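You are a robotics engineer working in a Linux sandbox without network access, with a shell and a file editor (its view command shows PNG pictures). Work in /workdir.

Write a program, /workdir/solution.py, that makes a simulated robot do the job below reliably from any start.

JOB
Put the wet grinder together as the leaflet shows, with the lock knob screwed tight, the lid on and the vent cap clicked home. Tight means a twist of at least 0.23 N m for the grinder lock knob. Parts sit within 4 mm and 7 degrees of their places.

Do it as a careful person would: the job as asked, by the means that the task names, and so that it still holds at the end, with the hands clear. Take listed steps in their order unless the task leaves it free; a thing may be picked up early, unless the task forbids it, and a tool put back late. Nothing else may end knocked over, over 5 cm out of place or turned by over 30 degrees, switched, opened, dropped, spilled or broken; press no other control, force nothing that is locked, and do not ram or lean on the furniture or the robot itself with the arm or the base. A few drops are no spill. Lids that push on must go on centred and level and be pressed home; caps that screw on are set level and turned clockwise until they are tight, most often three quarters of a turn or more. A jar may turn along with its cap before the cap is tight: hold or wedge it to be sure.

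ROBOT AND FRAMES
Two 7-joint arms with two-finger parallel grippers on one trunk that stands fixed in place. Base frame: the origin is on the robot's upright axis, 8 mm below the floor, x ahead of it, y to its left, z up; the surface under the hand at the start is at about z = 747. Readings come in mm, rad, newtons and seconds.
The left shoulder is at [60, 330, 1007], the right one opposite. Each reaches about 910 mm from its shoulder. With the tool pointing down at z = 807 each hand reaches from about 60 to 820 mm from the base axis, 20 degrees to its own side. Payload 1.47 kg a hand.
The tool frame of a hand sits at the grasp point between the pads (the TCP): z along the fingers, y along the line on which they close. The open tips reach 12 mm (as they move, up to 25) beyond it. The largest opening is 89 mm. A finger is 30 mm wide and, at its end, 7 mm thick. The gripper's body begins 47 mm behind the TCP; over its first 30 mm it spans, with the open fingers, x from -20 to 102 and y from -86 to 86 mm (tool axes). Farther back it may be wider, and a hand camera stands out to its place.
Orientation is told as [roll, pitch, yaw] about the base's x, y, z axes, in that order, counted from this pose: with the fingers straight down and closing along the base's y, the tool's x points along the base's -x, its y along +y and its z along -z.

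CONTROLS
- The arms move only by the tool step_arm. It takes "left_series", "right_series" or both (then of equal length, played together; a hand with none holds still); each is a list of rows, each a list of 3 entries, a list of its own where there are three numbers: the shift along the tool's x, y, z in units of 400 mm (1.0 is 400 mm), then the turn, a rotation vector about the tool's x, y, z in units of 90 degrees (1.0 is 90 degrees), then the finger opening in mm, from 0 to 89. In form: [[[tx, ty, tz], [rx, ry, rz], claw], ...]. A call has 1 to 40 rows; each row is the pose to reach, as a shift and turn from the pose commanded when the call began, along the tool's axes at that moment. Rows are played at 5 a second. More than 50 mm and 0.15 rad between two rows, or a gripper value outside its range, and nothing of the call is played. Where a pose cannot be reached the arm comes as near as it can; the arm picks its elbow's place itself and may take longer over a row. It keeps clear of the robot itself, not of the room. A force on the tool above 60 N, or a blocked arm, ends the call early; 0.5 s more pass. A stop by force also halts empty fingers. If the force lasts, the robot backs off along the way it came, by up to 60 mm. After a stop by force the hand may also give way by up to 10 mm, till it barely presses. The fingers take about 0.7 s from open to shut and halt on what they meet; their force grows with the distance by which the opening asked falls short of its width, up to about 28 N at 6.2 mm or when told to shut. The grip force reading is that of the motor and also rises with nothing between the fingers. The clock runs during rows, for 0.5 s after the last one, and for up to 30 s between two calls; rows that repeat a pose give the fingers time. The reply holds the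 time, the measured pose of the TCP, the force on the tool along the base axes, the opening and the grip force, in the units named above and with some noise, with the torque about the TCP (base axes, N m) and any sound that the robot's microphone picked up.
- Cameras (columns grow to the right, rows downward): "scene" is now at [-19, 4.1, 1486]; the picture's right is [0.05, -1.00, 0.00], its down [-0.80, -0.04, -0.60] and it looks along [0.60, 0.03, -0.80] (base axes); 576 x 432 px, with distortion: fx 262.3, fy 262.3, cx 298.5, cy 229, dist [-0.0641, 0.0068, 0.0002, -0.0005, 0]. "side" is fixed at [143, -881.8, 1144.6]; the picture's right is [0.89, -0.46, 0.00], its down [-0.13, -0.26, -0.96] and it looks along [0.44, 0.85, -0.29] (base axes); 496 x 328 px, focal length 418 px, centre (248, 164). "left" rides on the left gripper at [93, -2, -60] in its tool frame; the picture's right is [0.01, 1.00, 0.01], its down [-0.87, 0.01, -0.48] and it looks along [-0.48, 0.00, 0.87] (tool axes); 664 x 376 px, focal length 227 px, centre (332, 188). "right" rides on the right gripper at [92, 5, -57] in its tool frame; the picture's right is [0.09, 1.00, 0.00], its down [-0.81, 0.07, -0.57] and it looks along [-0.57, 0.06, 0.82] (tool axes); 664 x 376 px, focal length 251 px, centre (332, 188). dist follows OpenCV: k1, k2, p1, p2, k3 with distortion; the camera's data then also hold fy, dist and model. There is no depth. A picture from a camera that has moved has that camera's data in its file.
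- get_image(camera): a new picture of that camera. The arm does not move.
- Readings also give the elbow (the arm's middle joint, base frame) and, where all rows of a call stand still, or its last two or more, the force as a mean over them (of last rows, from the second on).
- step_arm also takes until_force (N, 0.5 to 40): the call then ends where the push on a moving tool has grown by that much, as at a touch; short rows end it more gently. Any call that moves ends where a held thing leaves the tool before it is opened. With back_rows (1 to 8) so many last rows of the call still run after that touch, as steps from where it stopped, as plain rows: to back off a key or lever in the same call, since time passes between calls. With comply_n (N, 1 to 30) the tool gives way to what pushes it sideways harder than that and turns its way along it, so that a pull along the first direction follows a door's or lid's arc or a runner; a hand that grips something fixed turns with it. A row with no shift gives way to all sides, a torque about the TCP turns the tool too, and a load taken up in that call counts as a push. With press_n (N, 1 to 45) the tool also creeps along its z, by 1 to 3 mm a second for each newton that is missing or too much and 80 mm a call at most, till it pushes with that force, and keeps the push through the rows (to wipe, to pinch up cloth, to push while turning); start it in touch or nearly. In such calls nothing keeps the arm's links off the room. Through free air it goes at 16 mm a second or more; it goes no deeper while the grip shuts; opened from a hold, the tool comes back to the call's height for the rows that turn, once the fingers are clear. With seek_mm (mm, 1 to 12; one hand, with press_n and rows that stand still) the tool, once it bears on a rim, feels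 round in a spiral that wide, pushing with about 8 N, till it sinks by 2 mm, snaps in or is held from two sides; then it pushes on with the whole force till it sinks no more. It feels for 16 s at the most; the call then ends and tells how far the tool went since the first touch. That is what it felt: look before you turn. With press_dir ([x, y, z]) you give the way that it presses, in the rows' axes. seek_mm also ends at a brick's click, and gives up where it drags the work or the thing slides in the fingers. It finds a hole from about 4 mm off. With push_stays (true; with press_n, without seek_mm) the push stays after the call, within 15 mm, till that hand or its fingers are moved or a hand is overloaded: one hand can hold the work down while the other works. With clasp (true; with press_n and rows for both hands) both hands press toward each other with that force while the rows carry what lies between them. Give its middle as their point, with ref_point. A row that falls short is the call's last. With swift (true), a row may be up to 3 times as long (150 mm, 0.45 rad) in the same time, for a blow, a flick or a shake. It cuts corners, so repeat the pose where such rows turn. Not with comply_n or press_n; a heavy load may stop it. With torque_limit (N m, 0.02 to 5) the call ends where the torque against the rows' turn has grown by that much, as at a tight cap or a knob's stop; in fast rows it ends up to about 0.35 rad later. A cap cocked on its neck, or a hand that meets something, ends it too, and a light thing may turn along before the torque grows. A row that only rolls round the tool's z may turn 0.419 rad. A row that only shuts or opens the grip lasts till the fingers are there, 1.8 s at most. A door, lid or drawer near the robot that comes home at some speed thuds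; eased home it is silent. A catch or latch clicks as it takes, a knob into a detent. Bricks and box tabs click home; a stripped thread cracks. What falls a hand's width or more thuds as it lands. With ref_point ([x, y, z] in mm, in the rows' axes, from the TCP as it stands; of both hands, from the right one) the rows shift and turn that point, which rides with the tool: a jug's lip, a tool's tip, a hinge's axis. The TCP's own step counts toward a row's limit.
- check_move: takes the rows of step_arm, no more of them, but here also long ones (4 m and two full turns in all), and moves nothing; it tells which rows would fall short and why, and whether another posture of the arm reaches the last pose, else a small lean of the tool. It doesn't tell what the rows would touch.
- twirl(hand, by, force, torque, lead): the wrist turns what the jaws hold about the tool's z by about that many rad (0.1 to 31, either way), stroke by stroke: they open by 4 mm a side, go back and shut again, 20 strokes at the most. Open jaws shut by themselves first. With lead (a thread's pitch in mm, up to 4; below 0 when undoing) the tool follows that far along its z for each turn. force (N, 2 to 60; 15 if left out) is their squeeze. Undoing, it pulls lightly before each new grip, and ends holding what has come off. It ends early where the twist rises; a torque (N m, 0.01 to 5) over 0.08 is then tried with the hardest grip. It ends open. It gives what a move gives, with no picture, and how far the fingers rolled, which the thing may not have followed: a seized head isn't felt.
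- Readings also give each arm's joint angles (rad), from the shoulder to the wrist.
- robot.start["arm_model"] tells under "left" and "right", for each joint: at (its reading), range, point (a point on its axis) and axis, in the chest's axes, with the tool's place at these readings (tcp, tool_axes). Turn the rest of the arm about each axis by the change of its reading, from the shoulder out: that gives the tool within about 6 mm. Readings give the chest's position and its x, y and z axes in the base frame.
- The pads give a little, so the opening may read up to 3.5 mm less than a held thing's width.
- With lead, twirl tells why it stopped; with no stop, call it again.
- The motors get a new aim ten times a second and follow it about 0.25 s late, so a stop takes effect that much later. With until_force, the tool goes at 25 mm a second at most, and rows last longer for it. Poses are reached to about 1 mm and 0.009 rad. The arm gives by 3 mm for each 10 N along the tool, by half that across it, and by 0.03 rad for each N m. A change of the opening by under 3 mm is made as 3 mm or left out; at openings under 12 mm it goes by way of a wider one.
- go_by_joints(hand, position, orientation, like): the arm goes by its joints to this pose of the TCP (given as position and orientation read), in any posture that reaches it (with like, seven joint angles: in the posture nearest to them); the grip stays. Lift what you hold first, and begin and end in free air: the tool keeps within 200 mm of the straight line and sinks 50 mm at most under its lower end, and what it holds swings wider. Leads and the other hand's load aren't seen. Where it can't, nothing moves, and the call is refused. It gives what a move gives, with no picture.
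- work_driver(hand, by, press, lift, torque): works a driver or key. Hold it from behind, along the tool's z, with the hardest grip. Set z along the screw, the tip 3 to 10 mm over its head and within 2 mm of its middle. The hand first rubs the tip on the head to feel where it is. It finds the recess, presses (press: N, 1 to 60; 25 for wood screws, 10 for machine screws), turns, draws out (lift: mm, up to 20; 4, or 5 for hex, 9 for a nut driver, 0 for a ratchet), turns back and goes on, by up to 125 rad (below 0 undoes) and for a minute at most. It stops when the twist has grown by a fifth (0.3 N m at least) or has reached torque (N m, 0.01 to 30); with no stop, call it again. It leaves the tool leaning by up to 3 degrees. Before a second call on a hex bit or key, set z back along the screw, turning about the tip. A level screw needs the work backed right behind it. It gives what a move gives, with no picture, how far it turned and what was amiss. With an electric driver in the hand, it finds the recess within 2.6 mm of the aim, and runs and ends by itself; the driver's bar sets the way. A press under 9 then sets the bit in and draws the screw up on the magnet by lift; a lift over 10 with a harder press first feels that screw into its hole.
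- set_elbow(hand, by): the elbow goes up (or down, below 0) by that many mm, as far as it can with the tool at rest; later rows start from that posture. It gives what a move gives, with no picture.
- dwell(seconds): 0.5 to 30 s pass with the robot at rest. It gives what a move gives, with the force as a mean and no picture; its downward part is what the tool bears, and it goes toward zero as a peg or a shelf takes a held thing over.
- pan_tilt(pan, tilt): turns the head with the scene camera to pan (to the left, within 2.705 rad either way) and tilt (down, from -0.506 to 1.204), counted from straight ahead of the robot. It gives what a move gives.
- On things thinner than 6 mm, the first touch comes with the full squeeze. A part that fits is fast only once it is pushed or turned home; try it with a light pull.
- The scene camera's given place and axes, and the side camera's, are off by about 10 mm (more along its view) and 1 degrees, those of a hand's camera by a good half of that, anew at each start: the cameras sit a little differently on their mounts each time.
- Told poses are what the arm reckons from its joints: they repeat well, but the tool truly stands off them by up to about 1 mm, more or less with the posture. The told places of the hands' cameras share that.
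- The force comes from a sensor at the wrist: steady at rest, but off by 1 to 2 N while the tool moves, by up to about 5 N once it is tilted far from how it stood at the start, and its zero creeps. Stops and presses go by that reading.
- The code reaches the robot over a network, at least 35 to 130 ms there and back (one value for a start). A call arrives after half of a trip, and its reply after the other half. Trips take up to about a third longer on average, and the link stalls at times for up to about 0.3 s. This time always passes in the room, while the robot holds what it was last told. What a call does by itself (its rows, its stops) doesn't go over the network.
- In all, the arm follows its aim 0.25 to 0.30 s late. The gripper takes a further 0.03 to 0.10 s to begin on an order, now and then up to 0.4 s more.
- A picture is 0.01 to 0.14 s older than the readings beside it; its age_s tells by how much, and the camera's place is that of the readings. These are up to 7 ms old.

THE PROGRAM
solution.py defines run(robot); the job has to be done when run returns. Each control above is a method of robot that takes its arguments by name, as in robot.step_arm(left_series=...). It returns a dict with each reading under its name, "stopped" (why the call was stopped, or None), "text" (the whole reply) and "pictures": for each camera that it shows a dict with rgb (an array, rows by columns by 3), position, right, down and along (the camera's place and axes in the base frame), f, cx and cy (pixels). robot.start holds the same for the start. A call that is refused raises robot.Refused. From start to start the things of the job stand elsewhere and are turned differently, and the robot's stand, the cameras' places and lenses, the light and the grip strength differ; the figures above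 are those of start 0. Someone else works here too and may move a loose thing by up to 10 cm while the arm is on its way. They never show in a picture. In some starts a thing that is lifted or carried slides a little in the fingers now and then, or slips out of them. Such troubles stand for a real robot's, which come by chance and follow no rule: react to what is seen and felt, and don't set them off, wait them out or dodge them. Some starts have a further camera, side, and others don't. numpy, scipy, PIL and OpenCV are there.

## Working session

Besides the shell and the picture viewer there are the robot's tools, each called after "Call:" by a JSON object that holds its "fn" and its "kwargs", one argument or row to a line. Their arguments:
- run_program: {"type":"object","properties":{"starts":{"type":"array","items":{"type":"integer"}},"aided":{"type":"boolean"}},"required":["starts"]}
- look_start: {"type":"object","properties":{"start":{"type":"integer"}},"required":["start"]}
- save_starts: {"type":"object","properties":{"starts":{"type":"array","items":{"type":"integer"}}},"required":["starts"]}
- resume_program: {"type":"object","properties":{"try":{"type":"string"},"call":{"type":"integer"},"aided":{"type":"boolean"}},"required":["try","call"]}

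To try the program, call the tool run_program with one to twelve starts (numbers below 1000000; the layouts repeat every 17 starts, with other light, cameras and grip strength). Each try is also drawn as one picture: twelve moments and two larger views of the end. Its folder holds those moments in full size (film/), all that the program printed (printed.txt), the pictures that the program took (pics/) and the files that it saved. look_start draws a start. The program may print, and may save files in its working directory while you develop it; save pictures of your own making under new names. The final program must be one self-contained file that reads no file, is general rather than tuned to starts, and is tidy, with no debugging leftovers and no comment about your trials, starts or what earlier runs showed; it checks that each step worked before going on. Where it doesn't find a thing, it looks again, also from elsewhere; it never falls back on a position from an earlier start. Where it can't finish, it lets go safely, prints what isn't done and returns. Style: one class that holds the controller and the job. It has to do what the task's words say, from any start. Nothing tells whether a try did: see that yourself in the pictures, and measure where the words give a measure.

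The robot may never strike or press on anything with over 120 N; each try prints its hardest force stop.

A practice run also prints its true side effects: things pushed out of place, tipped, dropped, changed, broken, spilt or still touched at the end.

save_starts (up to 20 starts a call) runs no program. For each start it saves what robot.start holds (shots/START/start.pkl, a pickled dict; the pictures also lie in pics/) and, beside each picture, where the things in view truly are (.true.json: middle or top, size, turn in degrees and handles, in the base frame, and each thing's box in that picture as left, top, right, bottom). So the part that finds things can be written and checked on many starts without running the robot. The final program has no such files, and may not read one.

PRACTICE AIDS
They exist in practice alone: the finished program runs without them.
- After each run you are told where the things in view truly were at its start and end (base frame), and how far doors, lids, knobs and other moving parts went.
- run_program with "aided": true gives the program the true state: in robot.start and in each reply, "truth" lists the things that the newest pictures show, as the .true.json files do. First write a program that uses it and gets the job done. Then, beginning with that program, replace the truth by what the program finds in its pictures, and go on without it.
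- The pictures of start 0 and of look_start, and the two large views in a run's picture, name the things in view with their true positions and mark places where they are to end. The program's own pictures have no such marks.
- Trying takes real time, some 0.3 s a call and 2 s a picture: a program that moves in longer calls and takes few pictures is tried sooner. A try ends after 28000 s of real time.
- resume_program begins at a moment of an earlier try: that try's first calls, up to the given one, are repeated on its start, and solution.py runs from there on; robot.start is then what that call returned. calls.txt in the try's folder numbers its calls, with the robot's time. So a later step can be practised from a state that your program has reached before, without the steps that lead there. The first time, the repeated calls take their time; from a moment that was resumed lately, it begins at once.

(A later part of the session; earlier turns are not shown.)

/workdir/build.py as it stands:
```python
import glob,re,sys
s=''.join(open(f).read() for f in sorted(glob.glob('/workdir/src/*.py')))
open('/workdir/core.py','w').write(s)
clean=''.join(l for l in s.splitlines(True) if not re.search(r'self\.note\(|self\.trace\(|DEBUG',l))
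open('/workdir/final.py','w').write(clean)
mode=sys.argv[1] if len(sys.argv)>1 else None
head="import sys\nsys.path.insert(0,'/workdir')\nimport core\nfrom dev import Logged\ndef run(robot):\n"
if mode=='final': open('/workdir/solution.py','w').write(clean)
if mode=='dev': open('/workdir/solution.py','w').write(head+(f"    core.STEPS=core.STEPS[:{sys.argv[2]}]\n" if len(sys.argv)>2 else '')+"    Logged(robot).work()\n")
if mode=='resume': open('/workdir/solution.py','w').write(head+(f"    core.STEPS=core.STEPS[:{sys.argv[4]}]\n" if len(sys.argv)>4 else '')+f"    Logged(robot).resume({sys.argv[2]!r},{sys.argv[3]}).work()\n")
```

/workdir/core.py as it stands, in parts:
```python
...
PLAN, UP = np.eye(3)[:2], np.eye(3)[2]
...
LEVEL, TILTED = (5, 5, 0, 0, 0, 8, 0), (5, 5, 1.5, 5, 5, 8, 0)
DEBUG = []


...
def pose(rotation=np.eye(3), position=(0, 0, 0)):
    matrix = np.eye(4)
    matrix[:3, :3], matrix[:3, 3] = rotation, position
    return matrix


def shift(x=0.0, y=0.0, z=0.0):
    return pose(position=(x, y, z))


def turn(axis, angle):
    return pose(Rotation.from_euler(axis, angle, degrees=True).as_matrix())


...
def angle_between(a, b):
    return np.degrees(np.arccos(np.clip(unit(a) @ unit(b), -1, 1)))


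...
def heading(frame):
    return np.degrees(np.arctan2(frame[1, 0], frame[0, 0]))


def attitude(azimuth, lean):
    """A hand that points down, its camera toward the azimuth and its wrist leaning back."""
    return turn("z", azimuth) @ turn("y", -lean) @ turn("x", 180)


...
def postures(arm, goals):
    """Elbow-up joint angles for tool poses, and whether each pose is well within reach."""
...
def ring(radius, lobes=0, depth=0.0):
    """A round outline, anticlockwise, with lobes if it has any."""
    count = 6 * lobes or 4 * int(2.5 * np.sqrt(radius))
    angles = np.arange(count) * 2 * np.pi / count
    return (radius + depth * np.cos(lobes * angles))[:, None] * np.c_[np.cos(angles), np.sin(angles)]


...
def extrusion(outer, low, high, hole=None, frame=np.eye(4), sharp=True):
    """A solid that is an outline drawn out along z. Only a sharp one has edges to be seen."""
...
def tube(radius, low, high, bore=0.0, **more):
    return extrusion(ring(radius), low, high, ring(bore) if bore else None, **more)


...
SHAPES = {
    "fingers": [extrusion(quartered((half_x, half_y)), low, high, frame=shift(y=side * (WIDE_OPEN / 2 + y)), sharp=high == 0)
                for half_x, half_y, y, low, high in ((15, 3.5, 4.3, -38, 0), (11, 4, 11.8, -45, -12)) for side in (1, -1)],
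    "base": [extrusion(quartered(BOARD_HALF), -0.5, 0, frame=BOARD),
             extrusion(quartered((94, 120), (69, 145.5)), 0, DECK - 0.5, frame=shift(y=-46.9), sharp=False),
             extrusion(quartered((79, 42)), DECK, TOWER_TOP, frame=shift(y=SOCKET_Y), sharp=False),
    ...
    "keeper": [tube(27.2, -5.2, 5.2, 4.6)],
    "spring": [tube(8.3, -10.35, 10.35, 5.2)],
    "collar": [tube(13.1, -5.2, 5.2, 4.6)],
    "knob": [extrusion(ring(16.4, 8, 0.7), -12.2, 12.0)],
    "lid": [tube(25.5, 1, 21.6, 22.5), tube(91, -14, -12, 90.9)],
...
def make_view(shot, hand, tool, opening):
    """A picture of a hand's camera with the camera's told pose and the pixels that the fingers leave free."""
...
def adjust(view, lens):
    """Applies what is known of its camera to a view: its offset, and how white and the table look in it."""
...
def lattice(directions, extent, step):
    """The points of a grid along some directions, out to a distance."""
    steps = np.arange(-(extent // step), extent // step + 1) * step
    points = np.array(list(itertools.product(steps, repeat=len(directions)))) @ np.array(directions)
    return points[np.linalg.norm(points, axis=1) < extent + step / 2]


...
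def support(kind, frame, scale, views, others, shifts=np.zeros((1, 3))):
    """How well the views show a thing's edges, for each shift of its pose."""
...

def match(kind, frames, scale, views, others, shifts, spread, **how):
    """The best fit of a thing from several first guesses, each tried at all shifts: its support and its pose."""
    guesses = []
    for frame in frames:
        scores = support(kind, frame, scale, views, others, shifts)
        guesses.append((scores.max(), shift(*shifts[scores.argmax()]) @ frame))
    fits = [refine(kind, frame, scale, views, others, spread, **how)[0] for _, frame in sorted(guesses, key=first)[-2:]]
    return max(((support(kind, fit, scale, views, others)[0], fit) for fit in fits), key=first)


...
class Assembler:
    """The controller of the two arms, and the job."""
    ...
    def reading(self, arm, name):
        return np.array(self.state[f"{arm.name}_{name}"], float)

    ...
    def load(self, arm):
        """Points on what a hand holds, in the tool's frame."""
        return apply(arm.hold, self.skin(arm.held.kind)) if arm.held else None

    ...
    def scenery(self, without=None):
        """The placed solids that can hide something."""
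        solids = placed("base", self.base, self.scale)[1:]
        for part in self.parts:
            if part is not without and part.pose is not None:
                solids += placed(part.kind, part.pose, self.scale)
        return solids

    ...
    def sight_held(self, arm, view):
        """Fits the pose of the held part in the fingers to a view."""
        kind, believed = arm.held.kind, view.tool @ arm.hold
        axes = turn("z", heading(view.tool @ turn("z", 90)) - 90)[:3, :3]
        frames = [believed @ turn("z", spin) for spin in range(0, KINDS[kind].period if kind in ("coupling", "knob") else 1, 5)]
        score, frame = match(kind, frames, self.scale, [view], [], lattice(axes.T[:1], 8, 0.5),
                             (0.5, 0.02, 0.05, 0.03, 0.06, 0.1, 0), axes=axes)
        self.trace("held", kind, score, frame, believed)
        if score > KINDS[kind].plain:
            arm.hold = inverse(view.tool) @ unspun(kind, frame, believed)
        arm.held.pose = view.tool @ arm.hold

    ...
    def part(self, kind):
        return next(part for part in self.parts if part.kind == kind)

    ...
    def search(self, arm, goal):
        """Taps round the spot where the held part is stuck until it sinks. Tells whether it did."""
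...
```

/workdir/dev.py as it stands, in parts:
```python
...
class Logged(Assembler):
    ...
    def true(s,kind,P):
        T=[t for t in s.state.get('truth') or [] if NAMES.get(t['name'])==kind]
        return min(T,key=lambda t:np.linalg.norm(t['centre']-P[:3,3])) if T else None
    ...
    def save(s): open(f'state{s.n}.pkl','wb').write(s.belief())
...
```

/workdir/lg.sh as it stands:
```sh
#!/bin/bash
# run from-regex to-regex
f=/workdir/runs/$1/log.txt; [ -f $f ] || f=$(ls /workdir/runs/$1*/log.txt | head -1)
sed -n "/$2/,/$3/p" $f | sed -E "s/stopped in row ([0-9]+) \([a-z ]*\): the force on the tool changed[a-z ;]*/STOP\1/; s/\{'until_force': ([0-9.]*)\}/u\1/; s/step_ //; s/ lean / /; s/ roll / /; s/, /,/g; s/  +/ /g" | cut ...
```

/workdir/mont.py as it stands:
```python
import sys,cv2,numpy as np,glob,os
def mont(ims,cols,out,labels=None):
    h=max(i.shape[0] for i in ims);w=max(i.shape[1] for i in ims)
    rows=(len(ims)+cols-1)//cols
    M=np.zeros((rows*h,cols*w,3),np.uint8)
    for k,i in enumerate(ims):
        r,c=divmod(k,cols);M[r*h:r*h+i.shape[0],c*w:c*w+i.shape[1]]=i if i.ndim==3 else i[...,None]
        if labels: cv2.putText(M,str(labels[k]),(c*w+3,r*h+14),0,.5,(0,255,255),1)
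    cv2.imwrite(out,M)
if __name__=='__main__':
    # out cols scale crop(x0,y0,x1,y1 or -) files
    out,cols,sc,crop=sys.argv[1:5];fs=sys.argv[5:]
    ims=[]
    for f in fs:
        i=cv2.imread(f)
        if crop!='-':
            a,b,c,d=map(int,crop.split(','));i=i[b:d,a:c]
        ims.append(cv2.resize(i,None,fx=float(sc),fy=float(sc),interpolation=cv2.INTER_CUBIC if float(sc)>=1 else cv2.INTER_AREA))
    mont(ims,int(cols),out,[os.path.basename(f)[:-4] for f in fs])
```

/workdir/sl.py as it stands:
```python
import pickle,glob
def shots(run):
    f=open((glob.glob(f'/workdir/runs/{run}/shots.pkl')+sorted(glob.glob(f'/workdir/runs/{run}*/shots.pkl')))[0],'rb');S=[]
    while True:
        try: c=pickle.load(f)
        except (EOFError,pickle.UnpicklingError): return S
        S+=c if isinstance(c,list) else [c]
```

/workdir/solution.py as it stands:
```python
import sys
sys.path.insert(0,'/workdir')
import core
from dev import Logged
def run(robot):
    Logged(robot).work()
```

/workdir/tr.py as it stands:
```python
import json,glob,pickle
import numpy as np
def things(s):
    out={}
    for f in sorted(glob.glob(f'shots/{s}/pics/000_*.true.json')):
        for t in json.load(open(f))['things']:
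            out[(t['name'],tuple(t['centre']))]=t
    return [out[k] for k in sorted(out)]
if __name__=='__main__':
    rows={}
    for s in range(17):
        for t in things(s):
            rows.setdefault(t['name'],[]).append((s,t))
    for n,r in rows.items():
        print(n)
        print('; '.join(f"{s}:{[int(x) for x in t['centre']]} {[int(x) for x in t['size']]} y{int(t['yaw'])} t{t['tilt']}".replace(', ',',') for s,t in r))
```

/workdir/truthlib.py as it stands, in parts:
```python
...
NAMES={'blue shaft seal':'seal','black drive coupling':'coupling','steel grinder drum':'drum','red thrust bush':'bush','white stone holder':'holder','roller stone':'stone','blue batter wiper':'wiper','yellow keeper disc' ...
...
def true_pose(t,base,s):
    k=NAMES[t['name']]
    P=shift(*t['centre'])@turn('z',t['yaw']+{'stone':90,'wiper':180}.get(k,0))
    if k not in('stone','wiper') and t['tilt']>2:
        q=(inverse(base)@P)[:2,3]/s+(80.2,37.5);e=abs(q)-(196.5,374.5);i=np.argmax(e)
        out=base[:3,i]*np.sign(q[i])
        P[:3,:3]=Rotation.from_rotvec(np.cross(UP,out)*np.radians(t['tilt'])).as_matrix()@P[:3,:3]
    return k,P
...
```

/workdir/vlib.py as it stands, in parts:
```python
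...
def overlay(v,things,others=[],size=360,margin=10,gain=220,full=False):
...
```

```bash
cd /workdir && ls shots/0 shots/0/pics; python - <<'E'
import json,glob
d=json.load(open(glob.glob('/workdir/shots/0/pics/*scene.true.json')[0]))
L=d if isinstance(d,list) else d.get('things',d)
for t in (L if isinstance(L,list) else [L]):
    if any(k in str(t.get('name')) for k in('holder','wiper','knob','base')): print(t)
E
./lg.sh 024_start0 '^990 ' '^1025 ' 200 | grep -v '^##' | sed -E 's/\[ *[0-9.]+ +[0-9.-]+ +([0-9.]+) *\]/\1/' | grep -vE ' o (4[0-9]|8[0-9])\.' | sed "s/{'torque_limit': 0.12}/TL/; s/(left hand).*//" | cut -c1-125; ls runs/024_start0/film
```

```text
shots/0:
pics
start.pkl

shots/0/pics:
000_left.json
000_left.png
000_left.true.json
000_right.json
000_right.png
000_right.true.json
000_scene.json
000_scene.png
000_scene.true.json
000_side.json
000_side.png
000_side.true.json
{'name': 'white stone holder', 'centre': [529.0, 211.0, 786.0], 'size': [55.0, 55.0, 54.0], 'yaw': 165.0, 'tilt': 0, 'foot_top_z': [759.0, 813.0], 'box': [237, 210, 257, 234]}
{'name': 'blue batter wiper', 'centre': [508.0, -55.0, 790.0], 'size': [60.0, 11.0, 63.0], 'yaw': -178.0, 'tilt': 0, 'foot_top_z': [759.0, 822.0], 'box': [323, 216, 328, 242]}
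{'name': 'blue batter wiper', 'centre': [505.0, -122.0, 791.0], 'size': [60.0, 11.0, 63.0], 'yaw': 179.0, 'tilt': 1, 'foot_top_z': [759.0, 823.0], 'box': [343, 217, 350, 241]}
{'name': 'grinder lock knob', 'centre': [368.0, -166.0, 761.0], 'size': [34.0, 34.0, 24.0], 'yaw': -19.0, 'tilt': 10, 'foot_top_z': [745.0, 777.0], 'box': [356, 265, 368, 277]}
{'name': 'wet grinder base', 'centre': [659.0, -41.0, 868.0], 'size': [291.0, 188.0, 219.0], 'yaw': -91.0, 'tilt': 0, 'foot_top_z': [759.0, 977.0], 'box': [279, 152, 366, 221]}
990 1467.6 l 996.1 az -102 25 0 F [1.0,-1.0,-0.5] [0.09,0.08,0.07] o 32.8 27.8 
991 1469.0 l 996.1 az -106 25 0 F [-4.1,0.9,-0.6] [0.03,-0.09,0.1] o 32.8 27.3 
992 1470.4 l 995.9 az -110 25 0 F [-6.6,2.5,-0.2] [-0.04,0.04,0.08] o 32.8 28.1 
993 1471.8 l 995.9 az -114 25 0 F [-3.2,1.8,-0.6] [0.0,0.08,0.11] o 32.8 28.0 
994 1473.9 l 995.9 az -117 25 -0 F [8.7,-4.3,-0.4] [0.1,0.3,0.16] o 32.8 27.6 
995 1474.7 l 995.9 az -117 25 -0 F [9.8,-4.7,-0.1] [0.05,0.26,0.14] o 32.8 27.9 {'left hand out of reach,approached as far as
999 1484.0 l 996.5 az 49 25 -0 F [1.2,-0.4,-0.7] [0.13,0.01,-0.02] o 33.7 27.7 
1000 1484.9 l 996.4 az 48 25 -0 F [0.1,0.9,0.0] [0.2,0.15,-0.15] o 33.7 27.3 TL stopped in row 2 
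1001 1486.3 l 996.4 az 45 25 -0 F [1.2,0.0,-0.2] [0.13,0.1,0.18] o 33.7 27.6 
1002 1487.7 l 996.3 az 41 25 -0 F [0.1,0.2,0.1] [0.0,0.0,0.18] o 33.7 27.8 
1003 1489.0 l 996.5 az 37 25 -0 F [-2.8,0.1,0.2] [0.02,0.05,0.18] o 33.7 27.0 
1004 1490.6 l 996.6 az 33 25 -0 F [-2.3,-0.7,-0.5] [0.05,0.01,0.07] o 33.2 26.1 
1005 1492.0 l 996.5 az 29 25 -0 F [-1.4,-1.8,-0.4] [-0.02,0.0,0.15] o 32.8 25.4 
1006 1493.5 l 996.4 az 25 25 0 F [-2.6,0.1,0.0] [-0.01,0.22,0.27] o 32.8 25.4 
1007 1494.9 l 996.4 az 21 25 -0 F [-3.6,-0.3,-0.1] [0.06,0.06,0.26] o 32.3 25.6 
1008 1496.3 l 996.4 az 17 25 -0 F [-2.8,-1.3,-0.8] [0.09,0.03,0.2] o 32.3 25.7 
1009 1497.7 l 996.3 az 13 25 -0 F [-3.8,0.0,-0.4] [-0.13,0.03,0.23] o 32.8 25.3 
1013 1503.2 l 996.1 az 49 25 0 F [2.7,-1.6,-0.5] [0.07,0.06,0.0] o 33.2 28.1 
1014 1504.2 l 996.1 az 42 25 0 F [1.2,0.1,-0.4] [0.19,0.2,-0.18] o 32.3 27.9 TL stopped in row 3 
1015 1505.6 l 996.1 az 39 25 0 F [-0.5,0.2,-0.3] [-0.1,0.05,0.2] o 32.3 27.7 
1016 1507.0 l 996.1 az 35 25 0 F [-0.1,0.7,0.2] [0.17,0.11,0.32] o 32.3 27.4 
1017 1508.4 l 996.1 az 31 25 0 F [-0.2,0.9,-0.2] [-0.12,-0.05,0.21] o 32.3 28.2 
1018 1509.8 l 996.1 az 27 25 0 F [0.0,-0.1,0.0] [0.18,0.0,0.28] o 32.8 28.3 
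1019 1511.2 l 996.1 az 23 25 0 F [-0.1,0.2,-0.5] [0.14,0.03,0.27] o 32.8 28.4 
1020 1512.6 l 996.2 az 19 25 0 F [-2.8,1.6,0.1] [-0.03,0.02,0.4] o 32.8 28.1 
1021 1514.0 l 996.2 az 15 25 0 F [-3.1,1.1,0.1] [0.17,-0.02,0.41] o 32.8 27.5 
00_0s.png
01_53s.png
02_119s.png
03_190s.png
04_263s.png
05_401s.png
06_552s.png
07_802s.png
08_936s.png
09_1154s.png
10_1346s.png
11_1621s.png
```

```bash
cd /workdir && python - <<'E'
from PIL import Image
a=Image.open('start0/pics/000_side.png');print(a.size)
b=Image.open('start0/pics/000_scene.png');print(b.size)
b=b.crop((170,130,420,300)).resize((1000,680),Image.LANCZOS);b.save('v/a.png')
E
```

```text
(496, 328)
(576, 432)
```

View /workdir/v/a.png

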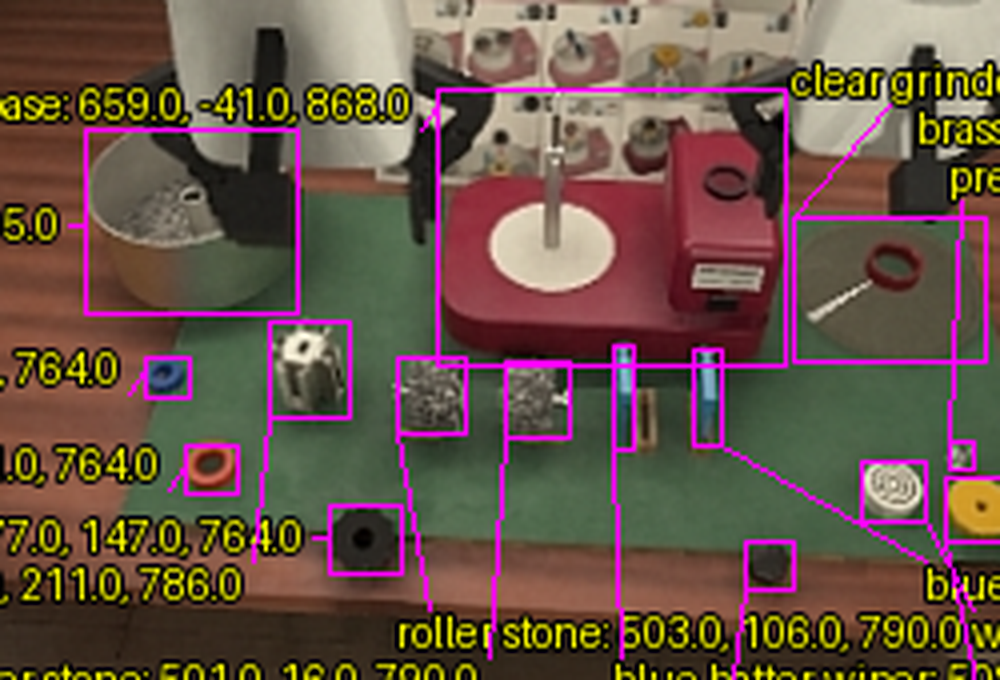

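```bash
cd /workdir && grep -o "'heard': '[a-z ]*'" runs/024*/log.txt | sort | uniq -c; cat truthlib.py; cat t16.py; python - <<'E'
import json,glob,pickle
from truthlib import *
class R: pass
for n in range(17):
    r=R(); r.start=pickle.load(open(f'shots/{n}/start.pkl','rb'))
    a=Assembler(r)
    T={}
    for f in glob.glob(f'shots/{n}/pics/*.true.json'):
        d=json.load(open(f)); 
        for t in (d if isinstance(d,list) else d['things']): T[t['name']]=t
    b=T.get('wet grinder base')
    if not b: print(n,'no base',T.get('green work board')); continue
    s=b['size'][0]/291
    base=shift(*b['centre'][:2],b['foot_top_z'][0])@turn('z',b['yaw']+90)@shift(y=46.9*s)
    out=[]
    for arm in a.arms.values():
        for z in (235,265,295):
            tool=base@shift(z=z*s)@attitude(-arm.side*25,0)
            j,ok=postures(arm,tool); out.append((bool(ok[0]),round(float(j[0,3]),2)))
    print(n,base[:3,3].round(),round(s,3),b['yaw']+90,out)
E
```

```text
      1 runs/024_start0/log.txt:'heard': 'snap'
import numpy as np
from core import *
np.set_printoptions(precision=2,suppress=True,linewidth=170)
NAMES={'blue shaft seal':'seal','black drive coupling':'coupling','steel grinder drum':'drum','red thrust bush':'bush','white stone holder':'holder','roller stone':'stone','blue batter wiper':'wiper','yellow keeper disc':'keeper','pressure spring':'spring','brass spring collar':'collar','grinder lock knob':'knob','clear grinder lid':'lid','white vent cap':'vent'}
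def true_base(T):
    s=np.mean([t['size'][0]/n for t in T for k,n in (('drum',176.3),('lid',182),('base',291),('board',749)) if t['name'].endswith(k)])
    for t in T:
        if t['name'].endswith('base'): return shift(*t['centre'][:2],t['centre'][2]-109.3*s)@turn('z',t['yaw']+90)@shift(0,46.9*s),s
    for t in T:
        if t['name'].endswith('board'): return shift(*t['centre'][:2],t['centre'][2]-.9*s)@turn('z',t['yaw']+90)@shift(80.2*s,37.5*s),s
    st=[t for t in T if t['name']=='roller stone'];c=np.mean([t['centre'] for t in st],0)
    yaw=np.mean([(t['yaw']+90)%180-90 for t in st])
    return shift(c[0],c[1],c[2]-31*s)@turn('z',yaw)@shift(159*s,-52.4*s),s
def true_pose(t,base,s):
    k=NAMES[t['name']]
    P=shift(*t['centre'])@turn('z',t['yaw']+{'stone':90,'wiper':180}.get(k,0))
    if k not in('stone','wiper') and t['tilt']>2:
        q=(inverse(base)@P)[:2,3]/s+(80.2,37.5);e=abs(q)-(196.5,374.5);i=np.argmax(e)
        out=base[:3,i]*np.sign(q[i])
        P[:3,:3]=Rotation.from_rotvec(np.cross(UP,out)*np.radians(t['tilt'])).as_matrix()@P[:3,:3]
    return k,P
def desc(T):
    z=T[:3,2];return f"{T[:3,3].round(1)} az {np.degrees(np.arctan2(T[0,1],-T[1,1])):.0f} lean {np.degrees(np.arcsin(T[2,0])):.0f} roll {np.degrees(np.arcsin(T[2,1])):.0f}"
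from vlib import *
class R: start=pickle.load(open('shots/0/start.pkl','rb'))
A=Assembler(R);A.base,A.scale,A.parts,A.arms=pickle.load(open(sys.argv[1],'rb'))
for k,slot in STEPS:
    seat=A.seat(k,slot);part=max((p for p in A.parts if p.kind==k and not p.done),key=lambda part:part.pose[:3,0]@seat[:3,0]+part.pose[1,3]/100)
    t=time.time();p=A.plan(part,part.pose,seat) or A.stopover(part,seat)
    print(k,round(time.time()-t,1),p.arm.name,round(p.cost,1),p.hold.side,p.hold.lean,desc(p.take.tool),desc(p.give.tool),p.give.short,p.target is seat)
    part.pose,part.done=seat,True
0 [660.   6. 759.] 1.0 -1.0 [(True, 0.4), (False, 0.4), (False, 0.41), (False, 0.4), (False, 0.4), (False, 0.4)]
1 [751. -19. 751.] 1.045 -3.0 [(False, 0.4), (False, 0.4), (False, 0.4), (False, 0.4), (False, 0.4), (False, 0.4)]
2 no base {'name': 'green work board', 'centre': [537.0, 29.0, 747.0], 'size': [749.0, 393.0, 24.0], 'yaw': -86.0, 'tilt': 0, 'foot_top_z': [735.0, 759.0], 'box': [0, 19, 447, 239]}
3 [656.  45. 743.] 1.014 -2.0 [(True, 0.94), (True, 0.79), (True, 0.4), (False, 0.4), (False, 0.4), (False, 0.43)]
4 no base {'name': 'green work board', 'centre': [541.0, -25.0, 743.0], 'size': [752.0, 395.0, 24.0], 'yaw': -85.0, 'tilt': 0, 'foot_top_z': [731.0, 756.0], 'box': [50, 70, 483, 258]}
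5 no base {'name': 'green work board', 'centre': [617.0, -43.0, 759.0], 'size': [760.0, 399.0, 25.0], 'yaw': -80.0, 'tilt': 0, 'foot_top_z': [746.0, 771.0], 'box': [70, 121, 432, 287]}
6 no base {'name': 'green work board', 'centre': [534.0, 3.0, 746.0], 'size': [751.0, 394.0, 24.0], 'yaw': -82.0, 'tilt': 0, 'foot_top_z': [734.0, 758.0], 'box': [83, 32, 575, 236]}
7 no base {'name': 'green work board', 'centre': [517.0, -149.0, 756.0], 'size': [791.0, 415.0, 26.0], 'yaw': -101.0, 'tilt': 0, 'foot_top_z': [743.0, 769.0], 'box': [0, 0, 508, 260]}
8 no base {'name': 'green work board', 'centre': [570.0, 6.0, 746.0], 'size': [797.0, 418.0, 26.0], 'yaw': -97.0, 'tilt': 0, 'foot_top_z': [733.0, 759.0], 'box': [0, 87, 486, 278]}
9 [590.  47. 747.] 1.024 -2.0 [(True, 1.39), (True, 1.3), (True, 1.19), (True, 1.03), (True, 0.89), (True, 0.68)]
10 no base {'name': 'green work board', 'centre': [505.0, 92.0, 757.0], 'size': [789.0, 414.0, 26.0], 'yaw': -87.0, 'tilt': 0, 'foot_top_z': [744.0, 770.0], 'box': [0, 32, 497, 297]}
11 no base {'name': 'green work board', 'centre': [548.0, 28.0, 747.0], 'size': [760.0, 399.0, 25.0], 'yaw': -88.0, 'tilt': 0, 'foot_top_z': [735.0, 760.0], 'box': [0, 14, 508, 246]}
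12 [581.  63. 742.] 1.031 6.0 [(True, 1.48), (True, 1.4), (True, 1.3), (True, 1.02), (True, 0.88), (True, 0.66)]
13 no base None
14 [591.  95. 760.] 1.045 5.0 [(True, 1.46), (True, 1.36), (True, 1.25), (False, 0.4), (False, 0.4), (False, 0.4)]
15 no base None
16 no base {'name': 'green work board', 'centre': [567.0, 53.0, 753.0], 'size': [769.0, 404.0, 25.0], 'yaw': -95.0, 'tilt': 0, 'foot_top_z': [740.0, 765.0], 'box': [50, 78, 478, 245]}
```

```bash
cd /workdir
for r in 017 019; do for d in runs/${r}*; do echo $d $(stat -c '%w' $d/log.txt | cut -c12-19) $(stat -c '%y' $d/log.txt | cut -c12-19); done; done; cat vlib.py ov.py
cat > t20.py <<'E'
# offline: in-hand fits on saved shots.  usage: t20.py kind-regex runs...
import sys,re,glob,pickle
from truthlib import *
class R: start=pickle.load(open('shots/0/start.pkl','rb'))
def shots(run):
    f=open(f'runs/{run}/shots.pkl','rb');i=0
    while True:
        try: c=pickle.load(f)
        except Exception: return
        c['i']=i;i+=1;yield c
class Off(Assembler):
    def trace(s,what,kind,score=0,P=None,Q=None): s.last=(score,P,Q)
    def note(s,*a): pass
def setup(c):
    A=Off(R);A.base,A.scale,A.parts,A.arms=pickle.loads(c['belief']);A.state.update(c['state']);arm=A.arms[c['cam']]
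    return A,arm,adjust(make_view(c,arm.name,A.tool(arm.name),float(A.reading(arm,'opening'))),arm.lens)
def true(c,kind,P):
    T=[t for t in c['truth'] or [] if NAMES.get(t['name'])==kind]
    return min(T,key=lambda t:np.linalg.norm(t['centre']-P[:3,3])) if T else None
def runs(pats): return [d.split('/')[1] for p in pats for d in sorted(glob.glob(f'runs/{p}*'))]
if __name__=='__main__':
  for run in runs(sys.argv[2:]):
    for c in shots(run):
        if 'belief' not in c or not re.search(sys.argv[1],c['tag']) or not pickle.loads(c['belief'])[3][c['cam']].held: continue
        A,arm,v=setup(c);B=v.tool@arm.hold;A.sight_held(arm,v);P=v.tool@arm.hold;t=true(c,arm.held.kind,P)
        ax=turn("z", heading(v.tool @ turn("z", 90)) - 90)[:3,:3]
        if t: print(run,c['i'],arm.held.kind,round(A.last[0],2),'before',((B[:3,3]-t['centre'])@ax).round(1),'after',((P[:3,3]-t['centre'])@ax).round(1),'tilt',round(angle_between(P[:3,2],UP),1),t['tilt'])
E
python t20.py 'drum|spring|bush|knob' 021 022 023 024
```

```text
runs/017_start1 00:39:11 00:43:20
runs/017_start10 00:39:03 00:47:48
runs/017_start2 00:39:09 00:43:39
runs/017_start7 00:39:03 00:46:30
runs/019_start1 00:57:18 01:13:46
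runs/019_start3 00:57:14 01:04:26
runs/019_start4 00:57:23 01:20:23
runs/019_start5 00:57:23 00:58:49
import pickle,os,time,sys
from truthlib import *
from sl import shots
from mont import mont
import tr
def toolof(c):
    h=c['cam'];return pose(Rotation.from_euler('xyz',c['state'][h+'_orientation']).as_matrix()@np.diag([-1.,1,-1]),c['state'][h+'_position'])
def views(run):
    V=[]
    for c in shots(run):
        v=adjust(make_view(c,c['cam'],toolof(c),c['state'][c['cam']+'_opening']),None);v.tag=c.get('tag','');v.cam=c['cam'];v.truth=c.get('truth') or [];v.belief=c.get('belief');V.append(v)
    return V
def vec(M): return np.r_[M[:3,3],Rotation.from_matrix(M[:3,:3]).as_rotvec(degrees=True)]
def overlay(v,things,others=[],size=360,margin=10,gain=220,full=False):
    P=[drawn(v,placed(*t),others)[1] for t in things];A=np.vstack(P)
    if full or not len(A): lo,k,W,H=np.zeros(2),size/376,int(size*664/376),size
    else:
        A=A[sample(v.free,A)>.5] if (sample(v.free,A)>.5).any() else A
        c=(A.max(0)+A.min(0))/2;r=np.ptp(A,axis=0).max()/2+margin;lo=c-r;k=size/2/r;W=H=size
    M=np.array([[k,0,-lo[0]*k],[0,k,-lo[1]*k]])
    im=np.clip(v.rgb[...,::-1],0,2)**.75*gain
    i=np.clip(cv2.warpAffine(im,M,(W,H),flags=cv2.INTER_CUBIC),0,255).astype(np.uint8)
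    f=(cv2.warpAffine(v.free,M,(W,H))>.5).astype(np.uint8);i[cv2.dilate(f,np.ones((2,2)))>f]=(255,128,0)
    for p in P:
        if len(p):
            for q in (p[sample(v.free,p)>.5]-lo)*k: cv2.circle(i,(int(round(q[0])),int(round(q[1]))),1,(255,0,255),-1)
    return i
def load(run):
    V=views(run)
    if V[-1].belief:
        F,s,parts,arms=pickle.loads([v for v in V if v.tag!='survey'][0].belief);L={h:arms[h].lens for h in HANDS}
    else:
        if os.path.exists(f'runs/{run}/cal.pkl'): M,F,s=pickle.load(open(f'runs/{run}/cal.pkl','rb'))[:3];S=[v for v in V if 'survey' in v.tag]
        else:
            M={'right':motion(np.r_[-3.14,-4.54,4.4,-0.117,-0.261,-0.204]),'left':motion(np.r_[-0.5,1.485,-4.87,0.046,-0.257,0.03])};F,s=shift(660.1,5.85,759)@turn('z',-1),1.0
            S=views('012_start0')[3:9]
        L={}
        for h in HANDS:
            own=[v for v in S if v.cam==h]
            L[h]=Record(offset=M[h],white=colour_at(own,apply(F,circle(35,DECK,24))),table=colour_at(own,apply(F,round_board(45))))
    for v in V: adjust(v,L[v.cam])
    return V,F,s
def mask(v,kind,P,s):
    so=placed(kind,P,s)[:1 if kind=='lid' else 9];p=drawn(v,so,[])[1]
    lo=np.clip(p.min(0),0,(663,375)).astype(int);hi=np.clip(p.max(0)+1,0,(663,375)).astype(int);m=np.zeros(v.free.shape,np.uint8)
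    if (hi>lo).all():
        U,W=np.meshgrid(np.arange(lo[0],hi[0]),np.arange(lo[1],hi[1]));r=(np.c_[U.ravel(),W.ravel()]-v.centre)/v.focal
        m[W.ravel(),U.ravel()]=hidden(apply(v.camera,np.c_[r,np.ones(len(r))]*1500),v.camera[:3,3],so)
    return (cv2.erode(m,np.ones((2,2)) if kind in('lid','spring') else np.ones((3,3)))*v.free)>0
from vlib import *
# run kind:shot ...   overlay of the belief stored with the NEXT shot (or given by trace)
run=sys.argv[1];V,F,s=load(run);ims=[];lab=[]
for a in sys.argv[2:]:
    k,n=a.split(':');n=int(n);v=V[n]
    B,s,parts,arms=pickle.loads(v.belief)
    P=min([true_pose(t,B,s)[1] for t in v.truth if NAMES.get(t['name'])==k],key=lambda P:np.linalg.norm((P-v.tool)[:3,3]))
    ims.append(overlay(v,[(k,shift(z=-1.2)@P,s)],size=390,margin=25));lab.append(a)
mont(ims,4,'v/a.png',lab)
023_start0 25 drum 0.29 before [-2.8  0.5  3.2] after [1.  0.5 3.2] tilt 0.5 5
023_start0 30 bush 0.48 before [-0.7 -0.2 -0.4] after [-0.6 -0.2 -0.4] tilt 0.3 0
023_start4 24 drum 0.35 before [-1.8 -0.3 -1.6] after [-0.8 -0.3 -1.5] tilt 0.2 3
023_start4 28 bush 0.32 before [-0.5 -0.5  0.5] after [-0.9 -0.5  0.5] tilt 0.2 1
023_start4 29 bush 0.33 before [-1.2 -0.4  0.3] after [-1.2 -0.4  0.3] tilt 0.0 1
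023_start4 35 bush 0.36 before [-0.7 -1.1  0.9] after [ 0.  -1.1  0.9] tilt 0.0 0
023_start4 36 bush 0.36 before [-0.7 -1.   1.4] after [-0.7 -1.   1.4] tilt 0.2 1
023_start4 42 bush 0.37 before [-1.3 -0.1  1.7] after [-0.4 -0.1  1.7] tilt 0.2 1
023_start4 43 bush 0.36 before [-0.7 -0.6  1.7] after [-0.8 -0.6  1.7] tilt 0.1 1
023_start4 49 bush 0.29 before [-1.1  0.   0.9] after [-1.5  0.   0.9] tilt 0.2 1
023_start4 50 bush 0.28 before [-1.9  0.3  1.5] after [-2.2  0.3  1.5] tilt 0.1 0
023_start4 56 bush 0.3 before [-0.8  0.1  0.4] after [-1.   0.1  0.4] tilt 0.1 1
023_start4 57 bush 0.3 before [-1.3 -0.3  0.7] after [-1.6 -0.3  0.7] tilt 0.2 1
023_start4 63 bush 0.27 before [-1.3  0.3  1. ] after [-1.6  0.3  1. ] tilt 0.0 1
023_start4 64 bush 0.28 before [-1.6  0.2  0.8] after [-1.1  0.2  0.8] tilt 0.2 0
023_start4 70 bush 0.36 before [-1.2 -0.5  1.2] after [-1.  -0.5  1.2] tilt 0.3 2
024_start0 22 drum 0.16 before [-0.5  0.3  7.7] after [3.5 0.3 7.7] tilt 0.2 0
024_start0 23 drum 0.13 before [ 2.2  0.1 11.7] after [ 5.7  0.1 11.7] tilt 0.2 0
024_start0 29 drum 0.26 before [-0.4 -0.2  4.8] after [-1.7 -0.2  4.8] tilt 0.4 3
024_start0 33 bush 0.51 before [-0.6 -0.5 -0.1] after [-0.7 -0.5 -0.1] tilt 0.1 0
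024_start0 59 spring 0.17 before [-1.1  0.8  1.3] after [-4.5  0.8  1.3] tilt 0.1 0
024_start0 72 knob 0.28 before [-1.1  0.2 -3. ] after [-1.4  0.2 -3. ] tilt 0.1 5
024_start4 24 drum 0.28 before [-1.3 -1.1 -1.9] after [-2.  -1.1 -1.9] tilt 0.1 3
024_start4 30 bush 0.25 before [-2.1  0.2  1.3] after [-5.8  0.2  1.2] tilt 0.1 1
024_start4 31 bush 0.26 before [-4.8 -0.1  0.1] after [ 2.3 -0.1  0.1] tilt 0.1 6
024_start4 68 spring 0.19 before [-0.  -0.1 -2.7] after [ 0.8 -0.1 -2.7] tilt 0.2 0
024_start4 77 knob 0.19 before [-2.1  0.3 -1. ] after [ 0.9  0.3 -1. ] tilt 0.2 0
```

```bash
cd /workdir && cat > ov2.py <<'E'
from t20 import *
from vlib import overlay
from mont import mont
# run:kind:shot ... truth overlay
ims=[];lab=[]
for a in sys.argv[1:]:
    run,k,n=a.split(':');c=next(c for c in shots(runs([run])[0]) if c['i']==int(n));A,arm,v=setup(c)
    P=min([true_pose(t,A.base,A.scale)[1] for t in c['truth'] if NAMES.get(t['name'])==k],key=lambda P:np.linalg.norm((P-v.tool)[:3,3]))
    ims.append(overlay(v,[(k,P,A.scale)],size=320,margin=14));lab.append(a)
mont(ims,4,'v/a.png',lab)
E
python ov2.py 024_start0:drum:22 024_start0:drum:29 024_start0:spring:59 024_start0:spring:60 024_start4:bush:30 024_start4:bush:27 024_start4:knob:77 024_start4:knob:78
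```

```text
(no output)
```

View /workdir/v/a.png

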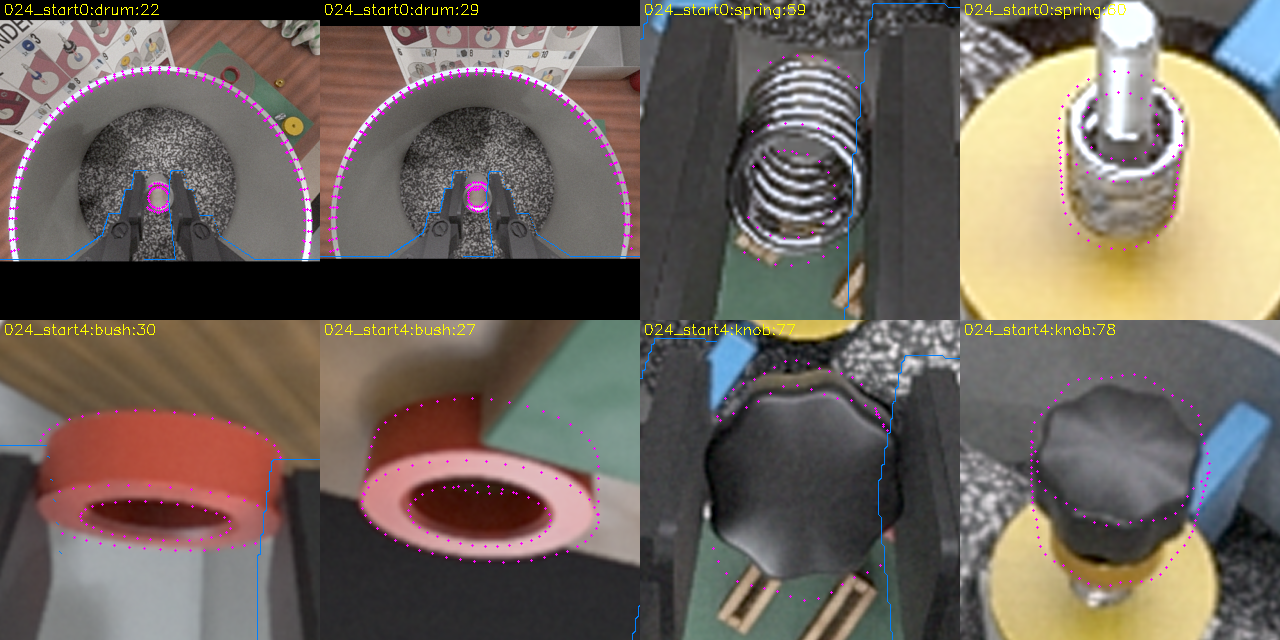

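```bash
cd /workdir && cat > t21.py <<'E'
from t20 import *
import core
def data(kind):
    D=[]
    for run in runs(['024']):
        for c in shots(run):
            if c['tag']!=kind: continue
            A,arm,v=setup(c);T=[t for t in c['truth'] or [] if NAMES.get(t['name'])==kind]
            if T and T[0]['tilt']<3: D.append((run[-1]+':'+str(c['i']),v,shift(z=-1.2*(run[-1]=='4'))@true_pose(T[0],A.base,A.scale)[1],A.scale,A.scenery(without=A.part(kind))))
    return D
L=lattice(PLAN,1.5,.5)
def ev(kind,D,spins=(0,)): return np.array([max(support(kind,P@turn('z',a),s,[v],o,L).max() for a in spins) for n,v,P,s,o in D])
if __name__=='__main__':
    D=data('spring');D=[d for d in D if d[0] not in('0:61','0:62','0:63','0:64')];print([d[0] for d in D]);print('now',ev('spring',D))
    res=[]
    for r in(7.6,8,8.4):
      for b in (4.6,5.2,5.8):
        for lo in(-10.3,-9.2):
          for hi in(8,9.2,10.3):
            core.SHAPES['spring']=[tube(r,lo,hi,b)];e=ev('spring',D);res.append((e.mean(),r,b,lo,hi,e))
    for r in sorted(res,key=lambda r:-r[0])[:4]: print(*r)
    D=data('knob')[:7];print([d[0] for d in D]);sp=range(0,45,5);print('now',ev('knob',D,sp))
    res=[]
    for r,d in((16.4,.7),(16,.9),(15.6,.9)):
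        for lo in(-12,-9,-6,-3):
          for hi in(7,8.5,10,12):
            core.SHAPES['knob']=[extrusion(ring(r,8,d),lo,hi)];e=ev('knob',D,sp);res.append((e.mean(),r,d,lo,hi,e))
    for r in sorted(res,key=lambda r:-r[0])[:6]: print(*r)
E
time python t21.py
```

```text
['0:57', '0:58', '0:59', '0:60', '0:65', '4:66', '4:67', '4:68', '4:69']
now [0.21 0.21 0.16 0.25 0.23 0.33 0.27 0.23 0.3 ]
0.3001201855140053 8 5.8 -10.3 9.2 [0.28 0.27 0.2  0.32 0.28 0.4  0.33 0.26 0.37]
0.29863686446671367 8 5.8 -9.2 9.2 [0.29 0.28 0.19 0.31 0.27 0.4  0.34 0.24 0.37]
0.29810287507895983 8 5.8 -9.2 10.3 [0.27 0.27 0.2  0.3  0.28 0.39 0.33 0.26 0.37]
0.29590653212727513 8 5.8 -10.3 10.3 [0.26 0.26 0.21 0.32 0.29 0.38 0.32 0.27 0.36]
['0:73', '4:74', '4:75', '4:76', '4:77', '4:78', '4:79']
now [0.13 0.19 0.18 0.17 0.2  0.14 0.15]
0.3153636274497802 15.6 0.9 -3 10 [0.24 0.36 0.33 0.35 0.31 0.31 0.3 ]
0.30912792638630343 16 0.9 -3 8.5 [0.23 0.35 0.34 0.34 0.32 0.31 0.28]
0.30833620997962746 15.6 0.9 -3 8.5 [0.25 0.34 0.32 0.35 0.28 0.31 0.3 ]
0.30270173862213356 15.6 0.9 -6 8.5 [0.25 0.34 0.32 0.35 0.29 0.29 0.28]
0.30050748395739646 15.6 0.9 -6 10 [0.23 0.35 0.32 0.34 0.3  0.28 0.27]
0.2923237635266401 16 0.9 -6 8.5 [0.22 0.34 0.34 0.32 0.31 0.27 0.25]
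real	0m6.173s
user	0m5.721s
sys	0m0.384s
```

```bash
cd /workdir && cat > t22.py <<'E'
from t21 import *
D=data('knob')[:7];sp=range(0,45,5);res=[]
for lo in(-5,-3,-1,1):
  for hub in(0,7,9,11,13):
    core.SHAPES['knob']=[extrusion(ring(15.8,8,.9),lo,9.3)]+([tube(hub,-12.2,lo+1)] if hub else []);e=ev('knob',D,sp);res.append((e.mean(),lo,hub,e))
for r in sorted(res,key=lambda r:-r[0])[:8]: print(*r)
core.SHAPES['spring']=[tube(8,-9.8,9.5,5.9)]
H=np.arange(-3,24,1.5);print(H)
for n,v,P,s,o in data('spring'):
    if int(n[2:]) in(60,61,65,69): print(n,support('spring',P,s,[v],o,H[:,None]*UP))
    if int(n[2:]) in(59,68):
        ax=turn("z", heading(v.tool @ turn("z", 90)) - 90)[:3,0];print(n,'held',support('spring',P,s,[v],[],np.arange(-5,5.1,.5)[:,None]*ax))
E
python t22.py; python ov2.py 024_start4:knob:8 024_start4:knob:9 024_start4:knob:10 024_start4:knob:7
```

```text
0.3170759011323016 -3 0 [0.24 0.36 0.33 0.34 0.33 0.32 0.29]
0.3170759011323016 -3 7 [0.24 0.36 0.33 0.34 0.33 0.32 0.29]
0.3170759011323016 -3 9 [0.24 0.36 0.33 0.34 0.33 0.32 0.29]
0.31593001491569794 -3 11 [0.24 0.36 0.33 0.34 0.33 0.31 0.29]
0.3154441989665287 -3 13 [0.24 0.36 0.33 0.34 0.33 0.31 0.29]
0.31257437510389796 -1 0 [0.23 0.36 0.34 0.35 0.32 0.3  0.29]
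0.31257437510389796 -1 7 [0.23 0.36 0.34 0.35 0.32 0.3  0.29]
0.3123752939215235 -1 9 [0.23 0.36 0.34 0.35 0.32 0.3  0.29]
[-3.  -1.5  0.   1.5  3.   4.5  6.   7.5  9.  10.5 12.  13.5 15.  16.5 18.  19.5 21.  22.5]
0:59 held [0.08 0.09 0.1  0.09 0.12 0.14 0.13 0.12 0.14 0.17 0.15 0.16 0.14 0.13 0.11 0.1  0.08 0.06 0.07 0.09 0.07]
0:60 [ 0.2   0.21  0.24  0.23  0.22  0.19  0.16  0.13  0.09  0.07  0.04  0.01 -0.   -0.   -0.    0.   -0.01 -0.02]
0:61 [ 0.16  0.18  0.2   0.23  0.24  0.22  0.2   0.17  0.13  0.09  0.07  0.04  0.02  0.   -0.01 -0.02 -0.01 -0.02]
0:65 [ 0.12  0.15  0.18  0.19  0.19  0.19  0.18  0.17  0.14  0.09  0.07  0.05  0.02  0.01  0.   -0.   -0.01 -0.02]
4:68 held [0.   0.02 0.04 0.07 0.07 0.06 0.05 0.04 0.09 0.17 0.25 0.22 0.17 0.15 0.11 0.11 0.1  0.08 0.04 0.06 0.08]
4:69 [0.23 0.26 0.29 0.35 0.32 0.27 0.22 0.17 0.14 0.1  0.07 0.04 0.01 0.01 0.   0.03 0.05 0.04]
```

View /workdir/v/a.png

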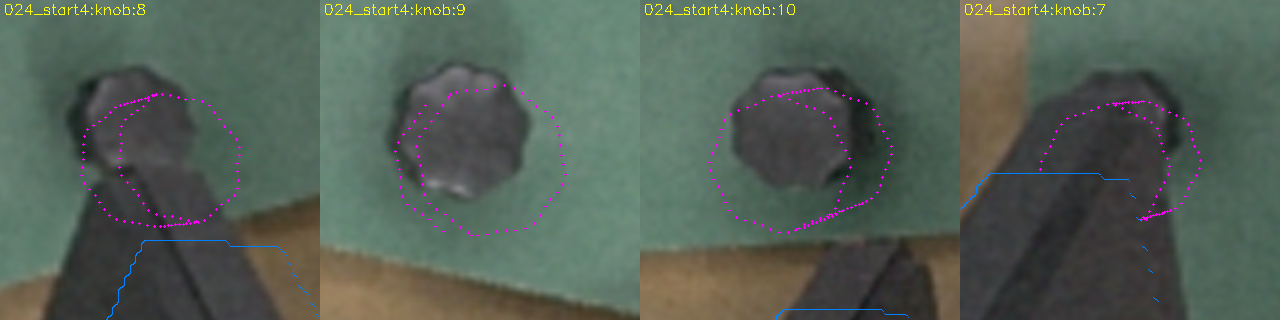

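```bash
cd /workdir && python - <<'E'
import re
def sub(f,a,b,n=1):
    s=open(f).read();assert s.count(a)>=1,(f,a);open(f,'w').write(s.replace(a,b) if n==0 else s.replace(a,b,n))
V='src/b_vision.py'
sub(V,'[tube(8.3, -10.35, 10.35, 5.2)]','[tube(8, -9.8, 9.5, 5.9)]')
sub(V,'[extrusion(ring(16.4, 8, 0.7), -12.2, 12.0)]','[extrusion(ring(15.8, 8, 0.9), -3, 9.3)]')
sub(V,'''def match(kind, frames, scale, views, others, shifts, spread, **how):
    """The best fit of a thing from several first guesses, each tried at all shifts: its support and its pose."""
    guesses = []
    for frame in frames:
        scores = support(kind, frame, scale, views, others, shifts)
''','''def match(kind, frames, scale, views, others, shifts, spread, favour=0.0, **how):
    """The best fit of a thing from several first guesses, each tried at all shifts: its support and its pose.

    Favour is the extra weight of small shifts.
    """
    guesses, weights = [], 1 + favour / (1 + (shifts ** 2).sum(1) / 9)
    for frame in frames:
        scores = weights * support(kind, frame, scale, views, others, shifts)
''')
sub('src/d_sight.py','''lattice(axes.T[:1], 8, 0.5),
                             (0.5, 0.02, 0.05, 0.03, 0.06, 0.1, 0), axes=axes)''','''lattice(axes.T[::2], 14, 0.5),
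                             (HS[0], 0.02, HS[1], 0.03, HS[2], 0.1, 0), favour=HS[3], axes=axes)''')
sub('src/a_geometry.py','DEBUG = []','DEBUG = []\nHS = [0.3, 0.3, 0.06, 0.7]  # DEBUG')
E
python build.py; cat > t23.py <<'E'
from t20 import *
import core,collections
D=[]
for run in runs(sys.argv[1:]):
    for c in shots(run):
        if 'belief' in c and pickle.loads(c['belief'])[3][c['cam']].held and not(run=='023_start4' and c['i']>36): D.append((run,c,*setup(c)))
def go(show=False):
    E=collections.defaultdict(list)
    for run,c,A,arm,v in D:
        h=arm.hold;B=v.tool@h;A.sight_held(arm,v);P=v.tool@arm.hold;arm.hold=h;t=true(c,arm.held.kind,P)
        ax=turn("z", heading(v.tool @ turn("z", 90)) - 90)[:3,:3]
        if t: E[arm.held.kind].append(np.r_[((B[:3,3]-t['centre'])@ax)[::2],((P[:3,3]-t['centre'])@ax)[::2],A.last[0]])
    if show:
        for k,e in E.items(): print(k,' '.join('(%.1f,%.1f>%.1f,%.1f)'%tuple(x[:4]) for x in e))
    a=np.vstack(list(E.values()));print(core.HS,np.sqrt((a**2).mean(0)),abs(a).max(0))
for hs in([.3,.3,.06,.3],[.1,.1,.06,.7],[.1,.1,.06,1.5],[.3,.3,.3,.7],[.3,.3,.06,.7]):
    core.HS[:]=hs;go(hs==[.1,.1,.06,.7])
E
time python t23.py 021 022 023 024
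```

```text
[0.3, 0.3, 0.06, 0.3] [1.32 2.5  1.29 1.75 0.35] [ 4.79 11.7   4.72  7.27  0.51]
seal (-0.8,-0.1>-1.3,-0.1) (-0.0,-0.8>-0.6,-1.3) (0.2,-0.8>0.1,-1.4) (-0.4,1.0>-0.4,0.5) (-0.6,-0.6>-1.1,-1.1)
coupling (-0.5,-0.8>-0.7,-1.3) (0.3,-1.3>0.4,-1.8) (-0.6,-0.1>-0.5,-0.1) (0.9,-1.8>0.3,-1.8)
drum (-2.8,3.2>-0.8,0.7) (-1.8,-1.6>-0.8,-1.5) (-0.5,7.7>-1.0,0.8) (2.2,11.7>-0.8,0.7) (-0.4,4.8>-0.9,0.8) (-1.3,-1.9>-1.4,-1.3)
bush (-0.7,-0.4>-0.7,-0.4) (-0.5,0.5>-0.5,-0.0) (-1.2,0.3>-1.1,-0.2) (-0.7,0.9>-0.2,-0.2) (-0.7,1.4>-0.7,-0.1) (-0.6,-0.1>-0.7,-0.1) (-2.1,1.3>-1.6,0.2) (-4.8,0.1>2.2,0.1)
holder (-0.8,-1.1>-1.2,-1.1) (-0.2,-0.3>-0.2,-0.3) (-2.0,-0.9>-1.8,-0.3)
stone (2.0,-1.5>-0.1,-1.5) (2.5,-1.0>0.4,-0.5) (-1.0,1.1>-1.1,1.1) (-0.5,0.4>-1.1,-0.2) (-0.5,1.3>-0.5,-0.2) (0.1,-1.6>-0.5,-1.2)
wiper (0.0,-0.3>0.5,-0.8) (-0.6,-0.9>-1.1,-0.9) (-0.5,-1.6>1.1,-1.6) (-0.5,-1.5>-1.0,-1.6)
keeper (-1.2,0.3>-1.3,-0.2) (-0.4,-0.5>-1.5,0.0)
spring (-1.1,1.3>-1.1,1.3) (-0.0,-2.7>0.5,-2.7)
collar (-0.8,1.1>-0.7,0.2) (-0.2,-0.5>-0.2,-1.0)
knob (-1.1,-3.0>-0.0,-1.5) (-2.1,-1.0>-1.0,-0.5)
vent (-1.2,1.1>-0.3,-0.5)
lid (-0.0,1.1>-0.1,1.1)
[0.1, 0.1, 0.06, 0.7] [1.32 2.5  0.92 1.   0.34] [ 4.79 11.7   2.22  2.66  0.51]
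[0.1, 0.1, 0.06, 1.5] [1.32 2.5  1.01 1.16 0.34] [ 4.79 11.7   3.76  2.78  0.51]
[0.3, 0.3, 0.3, 0.7] [1.32 2.5  0.9  1.01 0.34] [ 4.79 11.7   2.23  2.59  0.51]
[0.3, 0.3, 0.06, 0.7] [1.32 2.5  0.91 1.   0.34] [ 4.79 11.7   2.26  2.6   0.51]
real	0m15.885s
user	0m15.156s
sys	0m1.646s
```

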